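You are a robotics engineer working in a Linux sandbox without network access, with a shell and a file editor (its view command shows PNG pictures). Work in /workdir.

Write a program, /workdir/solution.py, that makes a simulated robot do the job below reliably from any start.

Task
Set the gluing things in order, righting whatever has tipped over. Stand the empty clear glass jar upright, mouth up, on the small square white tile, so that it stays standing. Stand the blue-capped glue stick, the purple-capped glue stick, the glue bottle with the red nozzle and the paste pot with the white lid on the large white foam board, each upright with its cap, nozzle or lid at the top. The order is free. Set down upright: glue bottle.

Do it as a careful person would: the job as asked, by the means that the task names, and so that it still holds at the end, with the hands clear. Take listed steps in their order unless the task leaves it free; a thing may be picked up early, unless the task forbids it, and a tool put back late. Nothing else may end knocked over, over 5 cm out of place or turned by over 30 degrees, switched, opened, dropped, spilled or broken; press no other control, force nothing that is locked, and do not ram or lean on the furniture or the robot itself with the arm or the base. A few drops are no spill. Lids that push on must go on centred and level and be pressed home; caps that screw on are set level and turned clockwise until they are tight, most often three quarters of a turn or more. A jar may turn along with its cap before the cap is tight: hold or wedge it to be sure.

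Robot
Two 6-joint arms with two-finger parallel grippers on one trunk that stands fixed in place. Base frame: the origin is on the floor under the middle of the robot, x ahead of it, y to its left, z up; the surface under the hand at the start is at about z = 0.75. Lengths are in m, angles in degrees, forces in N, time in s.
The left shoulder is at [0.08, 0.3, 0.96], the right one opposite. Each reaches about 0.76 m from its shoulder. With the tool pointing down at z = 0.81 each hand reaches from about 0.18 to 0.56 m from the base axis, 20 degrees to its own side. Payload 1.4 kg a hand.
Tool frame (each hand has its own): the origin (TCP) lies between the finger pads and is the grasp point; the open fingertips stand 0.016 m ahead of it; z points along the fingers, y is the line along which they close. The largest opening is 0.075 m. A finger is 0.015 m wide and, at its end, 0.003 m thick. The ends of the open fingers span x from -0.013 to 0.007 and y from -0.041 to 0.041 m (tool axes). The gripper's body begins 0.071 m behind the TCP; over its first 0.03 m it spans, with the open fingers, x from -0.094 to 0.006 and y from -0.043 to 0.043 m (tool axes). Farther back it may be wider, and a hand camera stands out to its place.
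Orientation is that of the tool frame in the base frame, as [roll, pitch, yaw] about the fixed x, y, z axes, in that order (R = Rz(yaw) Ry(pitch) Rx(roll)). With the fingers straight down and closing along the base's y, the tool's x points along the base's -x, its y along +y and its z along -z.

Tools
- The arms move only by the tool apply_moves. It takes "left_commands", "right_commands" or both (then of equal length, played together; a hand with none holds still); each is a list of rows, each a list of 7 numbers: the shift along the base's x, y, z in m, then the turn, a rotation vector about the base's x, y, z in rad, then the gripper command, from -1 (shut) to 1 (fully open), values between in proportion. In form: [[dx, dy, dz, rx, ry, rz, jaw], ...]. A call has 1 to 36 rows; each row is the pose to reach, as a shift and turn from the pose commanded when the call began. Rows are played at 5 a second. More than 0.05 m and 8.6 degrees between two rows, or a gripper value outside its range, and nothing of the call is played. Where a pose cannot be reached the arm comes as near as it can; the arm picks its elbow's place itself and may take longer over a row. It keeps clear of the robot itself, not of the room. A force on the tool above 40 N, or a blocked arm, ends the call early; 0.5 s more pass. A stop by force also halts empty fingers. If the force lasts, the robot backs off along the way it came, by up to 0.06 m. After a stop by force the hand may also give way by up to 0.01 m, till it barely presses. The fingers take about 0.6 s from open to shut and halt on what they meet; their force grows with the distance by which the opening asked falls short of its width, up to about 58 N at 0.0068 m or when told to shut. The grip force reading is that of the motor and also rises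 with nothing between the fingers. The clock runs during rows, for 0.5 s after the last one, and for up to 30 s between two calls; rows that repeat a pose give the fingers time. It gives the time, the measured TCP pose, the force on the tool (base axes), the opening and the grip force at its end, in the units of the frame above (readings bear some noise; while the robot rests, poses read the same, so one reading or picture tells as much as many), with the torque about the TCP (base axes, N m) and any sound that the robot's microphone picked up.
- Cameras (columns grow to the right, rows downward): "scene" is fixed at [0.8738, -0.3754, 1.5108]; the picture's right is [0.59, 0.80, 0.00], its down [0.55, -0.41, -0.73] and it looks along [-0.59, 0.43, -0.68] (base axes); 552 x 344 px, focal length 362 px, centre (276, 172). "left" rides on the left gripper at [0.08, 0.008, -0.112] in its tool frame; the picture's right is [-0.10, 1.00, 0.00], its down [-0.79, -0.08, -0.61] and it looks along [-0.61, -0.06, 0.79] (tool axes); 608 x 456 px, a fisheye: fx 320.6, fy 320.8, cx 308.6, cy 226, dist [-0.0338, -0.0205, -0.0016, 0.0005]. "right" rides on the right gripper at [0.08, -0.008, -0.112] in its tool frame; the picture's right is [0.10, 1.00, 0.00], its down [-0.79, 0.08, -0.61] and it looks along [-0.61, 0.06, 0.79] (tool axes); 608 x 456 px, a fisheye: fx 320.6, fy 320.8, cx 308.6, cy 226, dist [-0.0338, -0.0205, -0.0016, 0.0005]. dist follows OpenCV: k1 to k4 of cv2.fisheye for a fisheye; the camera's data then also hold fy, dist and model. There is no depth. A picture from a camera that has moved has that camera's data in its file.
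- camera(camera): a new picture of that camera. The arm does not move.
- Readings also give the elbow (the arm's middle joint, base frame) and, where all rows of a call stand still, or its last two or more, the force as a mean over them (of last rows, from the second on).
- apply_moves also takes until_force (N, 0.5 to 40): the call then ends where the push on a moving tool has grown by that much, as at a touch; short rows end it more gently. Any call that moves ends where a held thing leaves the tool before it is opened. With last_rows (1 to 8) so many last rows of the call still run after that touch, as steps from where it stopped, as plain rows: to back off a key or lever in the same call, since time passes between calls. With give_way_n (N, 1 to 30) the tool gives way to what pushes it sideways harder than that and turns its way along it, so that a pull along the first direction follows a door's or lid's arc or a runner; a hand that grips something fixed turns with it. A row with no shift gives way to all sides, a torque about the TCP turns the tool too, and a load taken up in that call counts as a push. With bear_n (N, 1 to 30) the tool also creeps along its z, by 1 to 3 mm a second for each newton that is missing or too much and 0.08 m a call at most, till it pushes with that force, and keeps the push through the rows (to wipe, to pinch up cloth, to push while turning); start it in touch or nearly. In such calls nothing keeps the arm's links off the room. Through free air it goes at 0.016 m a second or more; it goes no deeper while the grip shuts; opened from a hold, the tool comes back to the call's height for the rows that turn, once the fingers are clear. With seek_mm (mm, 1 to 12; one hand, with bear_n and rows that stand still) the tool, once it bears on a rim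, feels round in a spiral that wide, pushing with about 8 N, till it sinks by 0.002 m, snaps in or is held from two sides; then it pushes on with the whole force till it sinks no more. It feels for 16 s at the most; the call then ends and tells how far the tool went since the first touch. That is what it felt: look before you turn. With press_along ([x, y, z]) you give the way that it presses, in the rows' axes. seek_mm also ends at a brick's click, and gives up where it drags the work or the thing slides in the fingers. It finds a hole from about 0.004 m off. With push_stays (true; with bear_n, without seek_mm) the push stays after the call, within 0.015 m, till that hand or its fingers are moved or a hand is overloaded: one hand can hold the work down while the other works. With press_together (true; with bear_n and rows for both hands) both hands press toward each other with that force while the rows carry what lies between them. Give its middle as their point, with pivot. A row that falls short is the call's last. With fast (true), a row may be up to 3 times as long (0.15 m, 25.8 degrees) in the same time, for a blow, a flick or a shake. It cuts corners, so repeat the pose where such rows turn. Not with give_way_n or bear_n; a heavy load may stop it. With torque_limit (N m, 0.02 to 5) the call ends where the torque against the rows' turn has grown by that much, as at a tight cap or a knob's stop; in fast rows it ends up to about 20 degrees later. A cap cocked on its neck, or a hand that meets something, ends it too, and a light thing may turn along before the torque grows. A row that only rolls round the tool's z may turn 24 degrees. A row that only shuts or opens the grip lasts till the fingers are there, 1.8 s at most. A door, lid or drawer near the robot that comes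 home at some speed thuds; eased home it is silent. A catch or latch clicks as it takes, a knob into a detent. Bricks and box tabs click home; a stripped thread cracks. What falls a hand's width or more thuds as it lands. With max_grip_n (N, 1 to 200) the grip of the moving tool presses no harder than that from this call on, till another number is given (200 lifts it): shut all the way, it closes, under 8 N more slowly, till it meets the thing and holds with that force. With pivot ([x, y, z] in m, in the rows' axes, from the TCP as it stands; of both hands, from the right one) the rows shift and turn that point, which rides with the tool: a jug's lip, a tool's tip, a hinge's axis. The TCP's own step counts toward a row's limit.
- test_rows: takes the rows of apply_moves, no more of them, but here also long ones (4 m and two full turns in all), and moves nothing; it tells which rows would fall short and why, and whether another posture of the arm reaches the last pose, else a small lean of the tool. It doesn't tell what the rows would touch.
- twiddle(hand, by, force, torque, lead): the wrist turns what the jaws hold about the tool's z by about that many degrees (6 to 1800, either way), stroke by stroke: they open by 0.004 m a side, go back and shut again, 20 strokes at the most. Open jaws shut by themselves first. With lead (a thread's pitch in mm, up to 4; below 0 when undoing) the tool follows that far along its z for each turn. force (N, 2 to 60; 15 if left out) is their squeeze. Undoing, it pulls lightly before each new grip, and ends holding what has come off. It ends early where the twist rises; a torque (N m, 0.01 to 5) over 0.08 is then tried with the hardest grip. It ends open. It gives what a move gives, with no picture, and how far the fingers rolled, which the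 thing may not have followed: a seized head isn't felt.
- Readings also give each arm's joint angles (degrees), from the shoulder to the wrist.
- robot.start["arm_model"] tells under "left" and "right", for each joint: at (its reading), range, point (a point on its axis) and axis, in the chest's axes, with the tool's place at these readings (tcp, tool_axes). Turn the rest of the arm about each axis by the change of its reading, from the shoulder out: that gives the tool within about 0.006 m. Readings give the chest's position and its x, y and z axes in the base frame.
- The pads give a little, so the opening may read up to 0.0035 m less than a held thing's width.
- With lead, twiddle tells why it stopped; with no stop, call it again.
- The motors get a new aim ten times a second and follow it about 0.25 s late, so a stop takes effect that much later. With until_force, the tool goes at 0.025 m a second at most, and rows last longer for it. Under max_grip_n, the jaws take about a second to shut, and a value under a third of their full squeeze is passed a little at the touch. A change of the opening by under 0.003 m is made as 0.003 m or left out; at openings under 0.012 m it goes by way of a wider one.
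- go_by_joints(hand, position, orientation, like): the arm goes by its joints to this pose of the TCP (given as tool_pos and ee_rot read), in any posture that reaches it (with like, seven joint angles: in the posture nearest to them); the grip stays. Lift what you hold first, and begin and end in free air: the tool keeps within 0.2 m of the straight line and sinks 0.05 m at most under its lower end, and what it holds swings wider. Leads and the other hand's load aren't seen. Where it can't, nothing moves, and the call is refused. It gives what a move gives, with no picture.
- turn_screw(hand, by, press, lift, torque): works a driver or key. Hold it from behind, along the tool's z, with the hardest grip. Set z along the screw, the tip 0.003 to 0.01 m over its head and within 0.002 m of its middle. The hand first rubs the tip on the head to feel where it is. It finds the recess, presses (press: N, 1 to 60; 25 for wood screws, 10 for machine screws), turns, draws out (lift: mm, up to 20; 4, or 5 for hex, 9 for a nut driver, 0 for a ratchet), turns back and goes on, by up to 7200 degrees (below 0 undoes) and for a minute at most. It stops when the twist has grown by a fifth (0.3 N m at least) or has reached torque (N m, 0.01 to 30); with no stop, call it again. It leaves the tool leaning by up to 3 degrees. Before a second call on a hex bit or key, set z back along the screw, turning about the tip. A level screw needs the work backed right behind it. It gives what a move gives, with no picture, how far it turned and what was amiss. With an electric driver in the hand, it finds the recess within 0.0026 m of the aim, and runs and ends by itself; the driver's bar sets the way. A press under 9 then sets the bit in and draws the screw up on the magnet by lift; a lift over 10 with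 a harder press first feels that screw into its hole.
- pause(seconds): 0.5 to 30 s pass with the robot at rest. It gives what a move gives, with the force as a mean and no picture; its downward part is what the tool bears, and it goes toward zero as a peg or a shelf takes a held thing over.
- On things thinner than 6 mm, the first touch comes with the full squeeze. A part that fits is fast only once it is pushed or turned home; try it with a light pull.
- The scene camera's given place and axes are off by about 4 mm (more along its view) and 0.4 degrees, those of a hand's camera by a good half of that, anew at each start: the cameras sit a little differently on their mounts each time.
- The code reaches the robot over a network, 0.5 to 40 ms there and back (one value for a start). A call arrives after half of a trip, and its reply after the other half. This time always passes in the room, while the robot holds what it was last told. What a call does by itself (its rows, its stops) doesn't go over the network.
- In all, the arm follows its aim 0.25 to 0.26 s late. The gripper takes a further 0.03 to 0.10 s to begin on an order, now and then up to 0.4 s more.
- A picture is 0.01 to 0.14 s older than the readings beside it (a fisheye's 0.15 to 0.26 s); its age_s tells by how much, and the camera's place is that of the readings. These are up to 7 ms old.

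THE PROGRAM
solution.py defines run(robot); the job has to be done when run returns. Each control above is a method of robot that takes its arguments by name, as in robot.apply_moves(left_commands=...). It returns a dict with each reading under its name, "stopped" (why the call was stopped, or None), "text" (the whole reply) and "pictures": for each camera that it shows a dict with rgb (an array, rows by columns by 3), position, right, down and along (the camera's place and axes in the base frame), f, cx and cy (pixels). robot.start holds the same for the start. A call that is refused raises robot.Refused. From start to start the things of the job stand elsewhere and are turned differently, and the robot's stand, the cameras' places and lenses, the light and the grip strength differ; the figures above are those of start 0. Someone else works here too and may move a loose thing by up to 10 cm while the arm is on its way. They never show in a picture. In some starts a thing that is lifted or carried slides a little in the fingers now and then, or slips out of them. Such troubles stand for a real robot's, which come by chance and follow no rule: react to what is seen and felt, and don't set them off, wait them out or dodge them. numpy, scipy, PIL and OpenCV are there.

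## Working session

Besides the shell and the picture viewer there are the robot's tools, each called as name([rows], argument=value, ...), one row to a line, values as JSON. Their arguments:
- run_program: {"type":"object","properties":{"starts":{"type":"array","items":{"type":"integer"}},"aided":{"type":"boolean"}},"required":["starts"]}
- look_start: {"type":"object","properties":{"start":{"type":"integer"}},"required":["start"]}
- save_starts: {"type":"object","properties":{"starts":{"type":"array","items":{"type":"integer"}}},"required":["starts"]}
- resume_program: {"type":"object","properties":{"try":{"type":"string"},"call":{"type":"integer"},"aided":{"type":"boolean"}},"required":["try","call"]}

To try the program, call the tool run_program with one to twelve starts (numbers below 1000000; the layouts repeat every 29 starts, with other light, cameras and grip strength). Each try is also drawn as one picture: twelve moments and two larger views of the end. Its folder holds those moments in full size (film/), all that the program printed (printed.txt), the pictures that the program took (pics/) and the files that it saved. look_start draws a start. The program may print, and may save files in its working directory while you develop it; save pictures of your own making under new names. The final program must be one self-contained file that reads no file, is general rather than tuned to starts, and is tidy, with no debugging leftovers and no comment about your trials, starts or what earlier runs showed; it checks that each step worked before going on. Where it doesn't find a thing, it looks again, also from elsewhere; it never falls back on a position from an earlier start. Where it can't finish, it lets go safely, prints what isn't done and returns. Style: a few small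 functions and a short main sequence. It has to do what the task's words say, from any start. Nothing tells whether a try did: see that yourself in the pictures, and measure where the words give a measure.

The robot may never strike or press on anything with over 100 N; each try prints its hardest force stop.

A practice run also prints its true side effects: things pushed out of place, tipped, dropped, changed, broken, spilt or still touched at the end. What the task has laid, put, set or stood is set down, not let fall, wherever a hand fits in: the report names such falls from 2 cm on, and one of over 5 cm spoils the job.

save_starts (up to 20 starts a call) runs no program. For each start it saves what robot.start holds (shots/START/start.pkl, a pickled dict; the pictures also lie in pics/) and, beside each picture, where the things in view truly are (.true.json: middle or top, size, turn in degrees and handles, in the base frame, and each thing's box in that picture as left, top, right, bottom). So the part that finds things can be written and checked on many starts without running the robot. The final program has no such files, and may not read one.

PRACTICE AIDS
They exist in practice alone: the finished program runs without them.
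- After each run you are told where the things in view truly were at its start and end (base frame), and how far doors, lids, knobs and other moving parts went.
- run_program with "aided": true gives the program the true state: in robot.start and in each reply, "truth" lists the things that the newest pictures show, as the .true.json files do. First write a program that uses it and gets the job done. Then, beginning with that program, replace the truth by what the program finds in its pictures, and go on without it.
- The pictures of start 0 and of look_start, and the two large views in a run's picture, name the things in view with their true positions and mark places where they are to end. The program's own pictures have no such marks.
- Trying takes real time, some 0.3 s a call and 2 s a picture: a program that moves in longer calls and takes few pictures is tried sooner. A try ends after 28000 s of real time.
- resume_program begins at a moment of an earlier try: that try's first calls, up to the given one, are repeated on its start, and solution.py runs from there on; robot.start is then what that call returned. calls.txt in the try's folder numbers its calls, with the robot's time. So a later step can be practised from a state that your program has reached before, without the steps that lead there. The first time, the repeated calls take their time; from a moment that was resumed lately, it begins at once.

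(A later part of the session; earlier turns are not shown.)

```bash
cd /workdir/dev && ls && cat build.sh && wc -l p*.py
```

```text
all.py
build.sh
calls.py
carve.py
carve2.py
close.py
colour.py
common.py
core.py
edit.py
errmodel.py
fric.py
fric2.py
groups.py
kin.py
lay.py
look.py
mock.py
old
p1_geometry.py
p2_vision.py
p3_plan.py
p4_find.py
p5_job.py
perview.pkl
pics.py
placed.py
posefit.py
potsets.py
rep.py
replay.py
rscore.py
selfcal.py
sets.py
shapes.py
slides.py
slips.py
stack.py
stage.py
story.py
t1.py
t10.py
t11.py
t2.py
t3.py
t4.py
t5.py
t6.py
t7.py
t8.py
t9.py
tail.py
tbeam.py
tbend.py
tblock.py
tblock2.py
tbody.py
tcal.py
tchain.py
tclose.py
tconf.py
tconf2.py
tconf3.py
tend.py
tfeas.py
tfind.py
tflex.py
tflex2.py
tflex3.py
tflex4.py
tflex5.py
tfree.py
tfree2.py
tgroups.py
theld.py
tjar.py
tjar2.py
tlens.py
tload.py
tload0.py
tmaps.py
tmem.py
tmodel.py
tmodel2.py
tmouth.py
tper.py
tplan.py
tpot.py
tpot2.py
tpot3.py
tpot4.py
tpot5.py
tpot6.py
tracer.py
trank.py
troute.py
troute2.py
tscore.py
tsearch.py
tsight.py
tslide.py
tstripe.py
tsupp.py
tsurv.py
ttips.py
ttrue.py
tturn.py
tz.py
tzoom.py
vcase.py
vclose.py
vgroup.py
vmap.py
vs.py
vsurv.py
vtrue.py
vzoom.py
#!/bin/bash
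# build.sh [dev|final]  -> core.py (all parts + trace) and solution.py
cd /workdir/dev
cat p1_geometry.py p2_vision.py p3_plan.py p4_*.py p5_*.py > all.py
cat all.py tracer.py > core.py
if [ "$1" = stage ]; then cat core.py tail.py stage.py > ../solution.py; elif [ "$1" = dev ]; then cat core.py tail.py > ../solution.py; elif [ "$1" = final ]; then grep -v '^ *trace(' all.py > ../solution.py; fi
  355 p1_geometry.py
  262 p2_vision.py
  263 p3_plan.py
  163 p4_find.py
  291 p5_job.py
    6 pics.py
   10 placed.py
   45 posefit.py
   21 potsets.py
 1416 total
```

```bash
cd /workdir/dev && cat p5_job.py
```

```text
# ---------------------------------------------------------------- the job

SOUGHT = ("board", "bottle", "blue stick", "purple stick", "tile", "paste pot", "paint pot", "jar")
FOUND = (0.55, 0.52, 0.48, 0.33)      # the least likeness at which a thing counts as found, look after look
STILL_THERE = 0.25  # and at which it counts as being where it was expected
UNCHANGED = 0.2     # the least match of a held thing with its last picture
STAGE = 0.35        # the longest way that a thing is carried without a look at it
GRIP_FORCE = 25
GUARD = 25          # the rise in force that stops the hand near a thing
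STANDING = [0.01, 0.01, 0.003, FIXED, FIXED, FIXED]
LYING = [0.01, 0.01, 0.003, 0.05, FIXED, FIXED]


class Bench:
    """The robot with its two arms and what it knows of the table."""

    def __init__(self, robot):
        self.robot, self.world, self.scene_error = robot, World(), np.zeros(6)
        self.things, self.order, self.setbacks, self.doubts = self.world.things, list(JOBS), Counter(), Counter()
        self.arms = [Arm(robot, "left"), Arm(robot, "right")]

    def check(self, margin, patience, doubt):
        """Raise a doubt if a test's margin is below zero. For each earlier time, `patience` more is let pass."""
        if margin + patience * self.doubts[doubt] < 0:
            self.doubts[doubt] += 1
            raise Trouble(doubt)

    def look(self, arm=None):
        """A view from an arm's camera, or from the scene camera."""
        reply = self.robot.pause(seconds=0.5)
        for each in self.arms:
            each.note(reply)
        camera = arm.side if arm else "scene"
        view = View(self.robot.camera(camera=camera)["pictures"][camera], arm, self.arms)
        if not arm:
            view.place(self.scene_error)
        return view

    def park(self, arm):
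        goal = np.array([0.28, 0.56 * arm.sign, 1.02, 0.5 * arm.sign, 155 * DEG, 0])
        if stride(goal - arm.pose) > 0.04:
            travel(self.world, arm, goal)

    def look_round(self, arm, aims):
        """Views from an arm's camera, high above all things: for each (point, count), that many of the point."""
        views, unknown = [], World()
        for point, count in aims:
            for pose in lookouts(unknown, arm, point, count):
                with suppress(Trouble):
                    travel(unknown, arm, pose)
                views.append(self.look(arm))
        self.park(arm)
        return views

    def look_at(self, points):
        """Views of some points from above, by the cameras that can get there."""
        return [view for arm in self.arms for view in self.look_round(
            arm, [(point, 2 + (point[1] * arm.sign > 0)) for point in points if point[1] * arm.sign > -0.15])]

    def look_over(self, x):
        """Views along the whole width of the table."""
        return [view for arm in self.arms for view in self.look_round(
            arm, [(spot, 1) for spot in grid(x, np.array([0.05, 0.22, 0.4]) * arm.sign, TABLE)])]

    def find(self, name, views):
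        """Find a thing in the views. While in doubt, add views of its last place and then of the whole table."""
        known = name in self.things
        for again, enough in enumerate(FOUND):
            near = known and again < 2
            if again:
                views += self.look_at([middle(self.things[name])]) if near else self.look_over(0.25 + 0.1 * again)
                calibrate(views, self.arms, dict(self.things), (12, 6, 3), 0.3)
            pose, score = search(self.world, views, name, near, favour=0.15)
            if score > enough:
                self.things[name] = right_way_round(views, name, pose)
                return
        self.things.pop(name, None)
        print(f"The {name} was not found.")

    def survey(self):
        """Look the table over with all cameras, calibrate the arms on the way, and find the things."""
        for arm in self.arms:
            arm.move(arm.pose + [0, 0, 0.12, 0, -20 * DEG, 0], 0.15)
            self.park(arm)
        views = [self.look()]
        self.find("board", views)
        if "board" not in self.things:
            raise Trouble("the arms can't be calibrated without the board")
        for arm in self.arms:
            own = self.look_round(arm, [(self.things["board"][:3], 3), (np.array([0.48, 0.22 * arm.sign, TABLE]), 2)])
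            arm.camera += camera_shift(own)
            views += own
        calibrate(views, self.arms, self.things, (40, 25, 12, 6, 3))
        for names in SOUGHT[1:5], SOUGHT[5:]:
            for name in names:
                self.find(name, views)
            calibrate(views, self.arms, self.things, (6, 3, 2))
        self.scene_error = views[0].error
        map_table(self.world, views)

    def review(self, names):
        """Look at some things anew from above, and find them, their neighbours and any lost things again."""
        points = [middle(self.things[name]) for name in names if name in self.things]
        for arm in self.arms:
            self.park(arm)
        views = [self.look()] + self.look_at(points)
        calibrate(views, self.arms, dict(self.things), (12, 6, 3), 0.3)
        for name in SOUGHT:
            if name not in self.things or any(np.linalg.norm(point - middle(self.things[name])) < 0.16 for point in points):
                self.find(name, views)
        map_table(self.world, views)

    def confirm(self, name, views, guess):
        """A thing's pose as close views show it, if it rests where it is expected."""
        views = [view.covering(self.things, but=name) for view in views]
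        pose = refit(views, name, guess, (14, 7, 3), LYING if is_lying(guess) or name in SUPPORTS else STANDING)
        score = likeness(views[-1:], name, pose[None], blur=0.002, unseen=0.35)[0]
        trace("sight", name, guess, pose, score)
        self.check(score + 0.06 * (len(views) - 1) - STILL_THERE, 0.04, f"the {name} is not seen in its place")
        self.check(0.03 - stride(pose - guess), 0, f"the {name} is off its place")
        return pose

    def close_in(self, plan):
        """Bring the open fingers round a thing, looking on the way; gives its pose."""
        arm, name, pose, views = plan.arm, plan.name, plan.source, []
        for back in (HOVER / 2, 0, 0):
            views.append(self.look(arm))
            pose = self.confirm(name, views, np.r_[pose[:2], plan.source[2], pose[3:]])
            goal = shifted(hand_for(pose, plan.tilt, plan.grip), -back)
            if stride(goal - arm.pose) > 0.015:
                arm.move(goal, until_force=GUARD)
            arm.settle(goal)
        if name == "jar" and not plan.final and is_lying(pose):
            self.check(mouth_evidence(views, pose) + 0.1, 1, "the jar seems to lie the other way round")
        return pose

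    def take(self, plan):
        """Go up to a thing, see that it is still there, and grip it."""
        arm, name, hover = plan.arm, plan.name, shifted(hand_for(plan.source, plan.tilt, plan.grip), -HOVER)
        travel(self.world, arm, hover)
        seen, score = search(self.world, [self.look(arm)], name, near=True, favour=0.4)
        if score > FOUND[0] + 0.1 * self.setbacks[name] and np.linalg.norm(middle(seen) - middle(plan.source)) > 0.02:
            self.things[name] = seen
            raise Trouble(f"the {name} has moved")
        try:
            pose = self.close_in(plan)
        except Trouble:
            arm.move(hover)
            raise
        arm.set_jaw(-1.0, max_grip_n=GRIP_FORCE)
        trace("grip", name, arm.opening)
        hand, across = arm.pose, frame(arm.pose)[:, 1]
        self.things[name] = np.r_[pose[:3] + across * dot(across, hand[:3] - pose[:3]), hand[3], pose[4], hand[5]]

    def convey(self, plan, way):
        """Move the hand along a way, and with it the thing that it holds."""
        hand = plan.arm.pose
        try:
            plan.arm.follow(way, 0.08)
            plan.arm.settle(way[-1])
        finally:
            self.things[plan.name] = carried(self.things[plan.name], hand, plan.arm.pose)

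    def hand_over(self, plan, target):
        """The hand's pose at which the thing in it hangs over a target."""
        return carried(plan.arm.pose, self.things[plan.name], shifted(target, up=LIFT))

    def carry(self, plan, target):
        """Take a held thing to hang over a target, in stages, after each making up for any slide in the fingers."""
        arm, name, view = plan.arm, plan.name, self.look(plan.arm)
        for _ in range(16):
            if abs(arm.opening - plan.grip.width) > plan.grip.leeway:
                raise Trouble(f"the fingers don't hold the {name} well")
            pose, goal, opening = self.things[name], self.hand_over(plan, target), arm.opening
            if stride(goal - arm.pose) < 0.015:
                return view
            lack = TABLE + LIFT - to_world(pose, skin(name))[:, 2].min()
            way = np.array([arm.pose, shifted(arm.pose, up=lack)]) if lack > 0.012 else route(self.world, arm, goal, name)
            self.convey(plan, way[progress(way) <= progress(way)[-1] / np.ceil(progress(way)[-1] / STAGE)])
            earlier, view = view, self.look(arm)
            drop, match = slide(name, pose, earlier, view, 0.2 if abs(arm.opening - opening) < 0.0005 else 0.1)
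            self.check(match - UNCHANGED, 0.04, f"the {name} has shifted in the fingers")
            self.things[name] = shifted(self.things[name], up=-drop)
            trace("held", name, self.things[name], arm.opening * 1e3)
        raise Trouble(f"the {name} does not get to its place")

    def aim(self, plan, view):
        """The plan's target, corrected by a close view of the support."""
        if not plan.final:
            return plan.target
        support = JOBS[plan.name].support
        target = carried(plan.target, self.things[support], self.confirm(support, [view], self.things[support]))
        return np.r_[target[:2], plan.target[2:]]

    def set_down(self, arm, above, drop):
        """Lower the hand from a pose, after `drop` in small steps, till the thing in it stands, and open it."""
        stalled = 0
        try:
            arm.settle(above)
            arm.move(shifted(above, up=-drop), 0.03, until_force=GUARD)
            while stalled < 2 and arm.pose[2] > above[2] - 2 * LIFT:
                height = arm.pose[2]
                arm.pass_through([np.r_[above[:2], height - 0.003, above[3:]]] * 2)
                stalled = stalled + 1 if height - arm.pose[2] < 0.001 else 0
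                trace("lower", (arm.pose - above)[:3] * 1e3)
        except Trouble as touch:
            print(f"Letting go early, since {touch}")
        arm.set_jaw(1.0)

    def give_up(self, plan):
        """Set down on the spot what the fingers may still hold, and take the hand straight up."""
        arm = plan.arm
        arm.set_jaw(-1.0)
        if arm.holding:
            self.set_down(arm, arm.pose, 0)
        self.things[plan.name] = self.world.at_rest(plan.name, self.things[plan.name])
        try:
            arm.move(shifted(arm.pose, up=0.07))
        finally:
            arm.set_jaw(1.0)

    def transfer(self, plan):
        """Move a thing to its goal, or to where it can be gripped better."""
        arm, name = plan.arm, plan.name
        trace("plan", plan.name, plan.arm.side, plan.cost, hand_for(plan.source, plan.tilt, plan.grip), hand_for(plan.target, plan.tilt, plan.grip))
        self.check(1 - plan.cost / BLOCKED, 0.15, f"no hand can get at the {name}")
        self.park(self.arms[1 - self.arms.index(arm)])
        self.take(plan)
        try:
            above = self.hand_over(plan, self.aim(plan, self.carry(plan, plan.target)))
        except Trouble:
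            self.give_up(plan)
            raise
        self.things[name] = plan.target
        self.set_down(arm, above, LIFT - 0.01)
        arm.move(shifted(arm.pose, -HOVER, 0.005))
        seen = self.confirm(name, [self.look(arm)], plan.target)
        self.check(0.014 - np.linalg.norm(seen[:2] - plan.target[:2]), 0, f"the {name} has come down off its place")
        if not plan.final:
            self.things[name] = np.r_[seen[:2], plan.target[2], seen[3:]]

    def is_done(self, name):
        support, pose = JOBS[name].support, self.things.get(name)
        return (pose is not None and support in self.things and is_upright(pose)
                and self.world.depth_on(support, pose) > SHAPES[name][-1].foot - 0.006)

    def pending(self):
        """The things still to move, in their order, but first those that lie in the way on a support."""
        names = [name for name in self.order if name in self.things and JOBS[name].support in self.things
                 and self.setbacks[name] < 7 and not self.is_done(name)]
        return sorted(names, key=lambda name: -self.world.floor(middle(self.things[name])))

    def put_off(self, names):
        self.order.sort(key=lambda name: name in names)

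    def work(self):
        """Move things till all are seen to be in place; what gives trouble is looked at anew and tried later."""
        doubtful, checked = [], False
        for _ in range(36):
            left = self.pending()
            if checked and not left:
                return
            try:
                if doubtful or not left:
                    names, doubtful = doubtful or SUPPORTS, []
                    self.review(names)
                    checked = names == SUPPORTS
                else:
                    plan = next_move(self.world, self.arms, left)
                    doubtful, checked = [plan.name], False
                    self.put_off(set(doubtful) - set(left))
                    self.transfer(plan)
                    doubtful = []
            except Trouble as trouble:
                print(f"Looking again, since {trouble}.")
                trace("TROUBLE", trouble)
                self.setbacks.update(doubtful)
                self.put_off([name for name in doubtful if self.setbacks[name] % 2 == 0])


def run(robot):
    bench = Bench(robot)
    try:
        bench.survey()
        bench.work()
        for arm in bench.arms:
            bench.park(arm)
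    except Trouble as trouble:
        print(f"Stopping, since {trouble}.")
    left = [name for name in JOBS if not bench.is_done(name)]
    print("Not done: " + ", ".join(left) if left else "All things stand in their places.")
```

```bash
cd /workdir/dev && ./build.sh final && mkdir -p old/ctx11 && cp p[1-5]_*.py old/ctx11/ && cd .. && awk 'length>125' solution.py | head; grep -c 'trace' solution.py; grep -n 'open(\|truth\|pickle' solution.py; wc -l solution.py; python -m pyflakes solution.py 2>&1 | head; python -c "import ast;ast.parse(open('solution.py').read())"; md5sum solution.py; df -h /workdir | tail -1; free -m; ls runs | tail -3
```

```text
0
1324 solution.py
python3.13: No module named pyflakes
6f6aef1cc842fbd9c80dfe91edd365e6  solution.py
/dev/vda        252G  9.5G   72G  12% /
               total        used        free      shared  buff/cache   available
Mem:            3984         389        3281          13         554        3595
Swap:              0           0           0
024_start60
024_start61
024_start62
```

```bash
cd /workdir/dev && cat p1_geometry.py
```

```text
"""Stand the glass jar on the tile and the four glue things on the foam board.

A pose is (x, y, z, heading, tilt, lean): the frame is turned by tilt about y, by lean about x,
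then by heading about z. A thing's origin is the middle of its foot, so tilt 0 is upright.
A hand that points straight down has tilt pi.
"""
from collections import Counter, namedtuple
from contextlib import suppress

import cv2
import numpy as np
from scipy import ndimage
from scipy.spatial.transform import Rotation

TABLE = 0.75
UP = np.array([0.0, 0.0, 1.0])
DEG = np.pi / 180
RNG = np.random.default_rng(0)


class Trouble(Exception):
    """A step did not work as planned."""


# ---------------------------------------------------------------- things

# A part is a frustum about the thing's z. `rims` tells which of its ends show as edges.
Part = namedtuple("Part", "low high foot head colour rims flat power", defaults=((1, 1), 1, 2))
SHAPES = {
    "board": [Part(0.005, 0.005, 0.12, 0.12, "white", flat=0.17 / 0.24, power=60)],
    "tile": [Part(0.006, 0.006, 0.035, 0.035, "white", power=60)],
    "bottle": [Part(0.134, 0.148, 0.014, 0.014, "red"),
               Part(0.150, 0.175, 0.006, 0.003, "red", (0, 1)),
               Part(0.098, 0.134, 0.033, 0.014, "solid", (0, 0), 0.72, 2.4),
               Part(0.002, 0.098, 0.033, 0.033, "solid", (1, 0), 0.64, 3)],
    "blue stick": [Part(0.054, 0.083, 0.010, 0.010, "blue"),
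                   Part(0.0, 0.054, 0.010, 0.010, "solid", (1, 0))],
    "purple stick": [Part(0.054, 0.083, 0.010, 0.010, "purple"),
                     Part(0.0, 0.054, 0.010, 0.010, "solid", (1, 0))],
    "paint pot": [Part(0.041, 0.053, 0.024, 0.024, "green"),
                  Part(0.001, 0.037, 0.026, 0.026, "solid", (1, 0))],
    "paste pot": [Part(0.053, 0.053, 0.024, 0.024, "lid"),
                  Part(0.041, 0.053, 0.024, 0.024, "solid", (0, 1)),
                  Part(0.001, 0.037, 0.026, 0.026, "solid", (1, 0))],
    "jar": [Part(0.001, 0.073, 0.033, 0.033, "glass", (1, 0)),
            Part(0.075, 0.088, 0.030, 0.030, "glass", (0, 1))],
}
SUPPORTS = ("board", "tile")
STRIPES = {"blue stick": 0.014, "purple stick": 0.014, "paste pot": 0.038}      # dark rings, by height

# Where a thing goes, and how it may be gripped when upright and when lying. A grip tells the
# distance from the foot, how far the axis lies beyond the TCP, and the width between the fingers.
Grip = namedtuple("Grip", "height depth width leeway", defaults=[0.005])
Job = namedtuple("Job", "support spot upright lying")
JOBS = {
    "blue stick": Job("board", (0.035, -0.075), [Grip(0.043, 0, 0.020)], [Grip(0.045, 0.012, 0.020)]),
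    "purple stick": Job("board", (0.035, -0.005), [Grip(0.043, 0, 0.020)], [Grip(0.045, 0.012, 0.020)]),
    "paste pot": Job("board", (-0.035, -0.01), [Grip(0.028, 0, 0.050)], [Grip(0.028, 0, 0.050)]),
    "bottle": Job("board", (0.0, 0.07), [Grip(0.150, 0, 0.029)], [Grip(0.075, 0.006, 0.054, 0.016)]),
    "jar": Job("tile", (0, 0), [Grip(0.055, 0, 0.065)],
               [Grip(0.05, 0, 0.065), Grip(0.04, 0.008, 0.065), Grip(0.02, 0.005, 0.065)]),
}


def unit(v):
    return v / (np.linalg.norm(v, axis=-1, keepdims=True) + 1e-12)


def dot(a, b):
    return (a * b).sum(-1)


def wrap(angle):
    return (angle + np.pi) % (2 * np.pi) - np.pi


def grid(*values):
    """All combinations of the values, one a row."""
    return np.stack(np.meshgrid(*values, indexing="ij"), -1).reshape(-1, len(values)).astype(float)


def batches(rows):
    """Rows in pieces that are small enough to work on at once."""
    return np.array_split(rows, len(rows) // 1000 + 1)


def poses_at(places, headings=0.0, tilts=0.0, leans=0.0):
    """The poses at each of the places with each combination of the angles."""
    places, angles = np.atleast_2d(places), grid(headings, tilts, leans)
    return np.c_[np.repeat(places, len(angles), 0), np.tile(angles, (len(places), 1))]


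def frame(pose):
    """The axes of poses, as matrix columns."""
    angles = np.moveaxis(pose[..., 3:], -1, 0)
    (ch, ct, cl), (sh, st, sl) = np.cos(angles), np.sin(angles)
    rows = [ch * ct - sh * sl * st, -sh * cl, ch * st + sh * sl * ct,
            sh * ct + ch * sl * st, ch * cl, sh * st - ch * sl * ct, -cl * st, sl, cl * ct]
    return np.stack(rows, -1).reshape(pose.shape[:-1] + (3, 3))


def to_world(pose, points):
    return pose[..., None, :3] + points @ frame(pose).swapaxes(-1, -2)


def shifted(pose, along=0.0, up=0.0):
    """Poses moved along their own z and upward."""
    moved = np.array(pose)
    moved[..., :3] += along * frame(pose)[..., 2] + up * UP
    return moved


def middle(pose):
    """About the middle of a thing."""
    return shifted(pose, 0.044)[:3]


def carried(pose, old, new):
    """Where a pose goes that rides on a frame of the same heading and lean as this moves from old to new."""
    place = new[:3] + frame(new) @ frame(old).T @ (pose[:3] - old[:3])
    return np.r_[place, pose[3:] + new[3:] - old[3:]]


def stride(steps):
    """The length of changes of pose, a radian counting as 0.35 m."""
    return np.linalg.norm(steps * [1, 1, 1, 0.35, 0.35, 0.35], axis=-1)


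def progress(way):
    """How far along a row of poses each of them lies."""
    return np.r_[0, np.cumsum(stride(np.diff(way, axis=0)))]


def is_upright(pose):
    return np.cos(pose[..., 4]) > 0.9


def is_lying(pose):
    return abs(np.cos(pose[..., 4])) < 0.5


def length_of(name):
    return max(part.high for part in SHAPES[name])


def lying_height(name):
    return max(part.foot * part.flat for part in SHAPES[name])


def distance_to(name, pose, points):
    """Signed distance from points to a thing, each part taken as round."""
    local = (points - pose[:3]) @ frame(pose)
    radial, z, nearest = np.hypot(local[..., 0], local[..., 1]), local[..., 2], np.inf
    for part in SHAPES[name]:
        out = radial - np.interp(z, [part.low, part.high], [part.foot, part.head])
        over = np.maximum(part.low - z, z - part.high)
        gap = np.hypot(out.clip(0), over.clip(0)) + np.maximum(out, over).clip(None, 0)
        nearest = np.minimum(nearest, gap)
    return nearest


def ring(part, end, angles):
    """Points on a part's foot (end 0) or head (end 1)."""
    c, s = np.cos(angles), np.sin(angles)
    radius = (part.foot, part.head)[end] * (abs(c) ** part.power + abs(s) ** part.power) ** (-1 / part.power)
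    return np.stack([radius * c * part.flat, radius * s, 0 * c + (part.low, part.high)[end]], -1)


def rims(part):
    angles = np.linspace(0, 2 * np.pi, 96 if part.power > 9 else 16, endpoint=False)
    return np.vstack([ring(part, end, angles) for end in (0, 1)])


def skin(name):
    """A few points on a thing's surface, in its own frame."""
    return np.vstack([rims(part) for part in SHAPES[name]])


# ---------------------------------------------------------------- arms

UPPER_ARM, FOREARM = 0.264, 0.2522
REST = np.array([0.398, 0.3, 0.885])        # the left TCP in the arm's rest pose, pointing down
FRICTION = np.array([0.2, 0.5, 0.35, 0.25, 0.38, 0.28]) * DEG       # how far each joint trails its command
OFFSET_SPREAD = np.array([0.5, 0.6, 0.5, 0.5, 0.4, 3, 2, 3]) * DEG      # how far off each pivot may read
CAMERA = np.array([0.08, 0.0, -0.112])
FINGERTIPS = np.array([[0.0057, -0.0395, 0.016], [0.0057, 0.0395, 0.016]])
WIDEST = 0.075
# The open hand as balls (x, y, z, radius) in the tool frame.
FINGER = np.array([[2, 39.5, 12, 5], [-8, 39.5, 12, 5], [0, 42, -3, 7], [-16, 42, -3, 7],
                   [-2, 46, -20, 9], [-26, 46, -20, 9], [-4, 50, -40, 12], [-26, 50, -40, 12],
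                   [-48, 50, -44, 12], [-4, 50, -60, 12], [-32, 50, -60, 12], [-60, 50, -58, 12],
                   [-86, 50, -58, 12]]) / 1000
PALM = np.vstack([grid([-12, -44, -76], [-25, 0, 25], [-72], [17]),
                  grid([-44], [0], [-100, -133, -166], [35]),
                  grid([5, 30, 55], [0], [-115], [12]), [[88, 0, -120, 24]]]) / 1000


def linkage(sign, tcp, axes, offsets=np.zeros(8)):
    """The six joints' places and axes at tool poses, and the angle left to the nearest limit."""
    tool_x, tool_z = axes[..., 0], axes[..., 2]
    wrist = tcp - 0.0436 * tool_x - 0.1665 * tool_z
    base = np.array([0.06, 0.3 * sign, 0.96]) + 0 * wrist
    out = unit((wrist - base) * [1, 1, 0])
    across = np.cross(UP, out)
    link = unit(tool_z - dot(tool_z, across)[..., None] * across)
    hinge = np.cross(link, across)
    shoulder, knuckle = base + 0.02 * out, wrist - 0.074 * link
    span = knuckle - shoulder
    cosine = (dot(span, span) - UPPER_ARM ** 2 - FOREARM ** 2) / (2 * UPPER_ARM * FOREARM)
    bend = np.arccos(cosine.clip(-1, 1))
    lean = (np.arctan2(dot(span, out), span[..., 2])
            - np.arctan2(FOREARM * np.sin(bend), UPPER_ARM + FOREARM * np.cos(bend)))
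    elbow = shoulder + UPPER_ARM * (np.sin(lean)[..., None] * out + np.cos(lean)[..., None] * UP)
    nod = wrap(np.arctan2(dot(link, out), link[..., 2]) - lean - bend - 13.8 * DEG)
    swing = np.arcsin(dot(tool_z, across).clip(-1, 1))
    roll = np.arctan2(dot(hinge, axes[..., 1]), dot(hinge, -tool_x))
    slack = np.min([bend - 23 * DEG, 155 * DEG - bend, lean + 60 * DEG, 88 * DEG - abs(nod - offsets[5]),
                    75 * DEG - abs(swing - offsets[6]), 118 * DEG - abs(roll - offsets[7]), out[..., 0] + 0.1], axis=0)
    places = np.stack([base, shoulder, elbow, knuckle, wrist, wrist], -2)
    return places, np.stack([UP + 0 * out, across, across, across, hinge, tool_z], -2), slack


def pivots(sign, tcp, axes):
    """The places and axes about which an arm may be off: its mount's x and y, then its joints."""
    places, joint_axes, _ = linkage(sign, tcp, axes)
    return places[[0, 0, *range(6)]], np.r_[np.eye(3)[:2], joint_axes]


def pivot_slopes(sign, tcp, axes, point):
    """How a point on the tool shifts, and the tool turns, with each pivot (a column each)."""
    places, pivot_axes = pivots(sign, tcp, axes)
    return np.c_[np.cross(pivot_axes, point - places), pivot_axes].T


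def change(old, new):
    """The shift and the turn from one (place, axes) to another."""
    return np.r_[new[0] - old[0], Rotation.from_matrix(new[1] @ old[1].T).as_rotvec()]


def changed(tool, step):
    return tool[0] + step[:3], Rotation.from_rotvec(step[3:]).as_matrix() @ tool[1]


def arm_balls(sign, poses, width=WIDEST):
    """Centres and radii of balls that cover forearm, wrist and hand, both open and closed to a width."""
    finger = np.unique(np.vstack([FINGER, FINGER - [0, (WIDEST - width) / 2, 0, 0]]), axis=0)
    hand = np.vstack([PALM, finger, finger * [1, -1, 1, 1]])
    places, axes, _ = linkage(sign, poses[..., :3], frame(poses))
    elbow, knuckle, wrist = places[..., 2, :], places[..., 3, :], places[..., 4, :]
    links = [wrist + 0.045 * axes[..., 4, :]] + [knuckle + u * (elbow - knuckle) for u in (0, 0.2, 0.4, 0.6)]
    centres = np.concatenate([to_world(poses, hand[:, :3]), np.stack(links, -2)], -2)
    return centres, np.r_[hand[:, 3], [0.048] * len(links)]


class Arm:
    """One arm, moved in true poses.

    `offsets` holds what its pivots are off by, `lead` how far each joint's command is ahead of it.
    The TCP's place in the rest pose is the datum at which the readings hold.
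    """

    def __init__(self, robot, side):
        self.robot, self.side, self.sign = robot, side, 1 if side == "left" else -1
        self.note(robot.start)
        self.rest, self.lead, self.jaw = (REST * [1, self.sign, 1], np.diag([-1.0, 1, -1])), np.zeros(6), 1.0
        self.adjust(np.zeros(8))
        self.camera = (robot.start["pictures"][side]["position"] - self.tool[0]) @ self.tool[1]

    def note(self, reply):
        axes = Rotation.from_euler("xyz", reply[self.side + "_ee_rot"], degrees=True).as_matrix()
        self.tool = np.array(reply[self.side + "_tool_pos"]), axes
        self.opening = reply[self.side + "_opening"]

    def adjust(self, offsets):
        self.offsets, self.datum = offsets, 0
        self.datum = self.corrected(*self.rest)[0] - self.rest[0]

    def corrected(self, tcp, axes):
        """The tool's true place and axes for read ones."""
        places, pivot_axes = pivots(self.sign, tcp, axes)
        turns = Rotation.from_rotvec(self.offsets[:, None] * pivot_axes).as_matrix()
        for place, turn in zip(places[::-1], turns[::-1]):
            tcp, axes = place + turn @ (tcp - place), turn @ axes
        return tcp - self.datum, axes

    def as_read(self, pose):
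        """What the readings will say when the hand is truly at a pose."""
        tool = wanted = pose[:3], frame(pose)
        for _ in range(3):
            tool = changed(tool, change(self.corrected(*tool), wanted))
        return tool

    @property
    def pose(self):
        tcp, axes = self.corrected(*self.tool)
        heading, lean, tilt = Rotation.from_matrix(axes).as_euler("ZXY")
        return np.r_[tcp, heading, tilt % (2 * np.pi), lean]

    def play(self, steps, **options):
        rows = [[*map(float, step), self.jaw] for step in steps]
        try:
            reply = self.robot.apply_moves(**{self.side + "_commands": rows}, **options)
        except self.robot.Refused as refusal:
            raise Trouble(refusal) from refusal
        self.note(reply)
        return reply["stopped"]

    def pass_through(self, poses, eagerness=3.0, **options):
        """One call with a row for each pose, each joint led by what friction holds it back."""
        tool, steps = self.tool, []
        commanded = changed(tool, pivot_slopes(self.sign, *tool, tool[0])[:, 2:] @ self.lead)
        for pose in poses:
            last, tool = tool, self.as_read(pose)
            slopes = pivot_slopes(self.sign, *tool, tool[0])[:, 2:]
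            turns = np.linalg.solve(slopes, change(last, tool))
            self.lead = (self.lead + eagerness * turns).clip(-FRICTION, FRICTION)
            steps.append(change(commanded, changed(tool, slopes @ self.lead)))
        stopped = self.play(steps, **options)
        self.lead = (self.lead + np.linalg.solve(slopes, change(self.tool, tool))).clip(-FRICTION, FRICTION)
        if stopped or stride(change(self.tool, tool)) > 0.06:
            raise Trouble(stopped or "the arm did not follow")

    def follow(self, way, speed, **options):
        """Go along a row of poses, easing in and out."""
        covered = progress(way)
        count = int(7.5 * covered[-1] / speed) + 2
        eased = covered[-1] * (1 - np.cos(np.linspace(0, np.pi, count + 1)[1:])) / 2
        poses = np.column_stack([np.interp(eased, covered, values) for values in way.T])
        for some in np.array_split(poses, (count + 35) // 36):
            self.pass_through(some, **options)

    def move(self, goal, speed=0.05, **options):
        self.follow(np.array([self.pose, goal]), speed, **options)

    def settle(self, goal, tolerance=0.0015):
        """Take out what is left between the hand and a pose."""
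        for _ in range(5):
            shift, turn = change(self.tool, self.as_read(goal)).reshape(2, 3) @ self.tool[1]
            miss = np.linalg.norm([shift * [0.7, 1, 0.5], turn * 0.06])
            trace("settle", miss * 1e3)
            if not tolerance < miss < (0.04 if self.holding else 0.02):
                break
            self.pass_through([goal] * 3, eagerness=0.7)
        if miss > 0.01:
            raise Trouble("the hand fell short of its pose")

    def set_jaw(self, value, **options):
        self.jaw = value
        self.play(np.zeros((5, 6)), **options)

    @property
    def holding(self):
        return self.jaw < 0 and self.opening > 0.008
```

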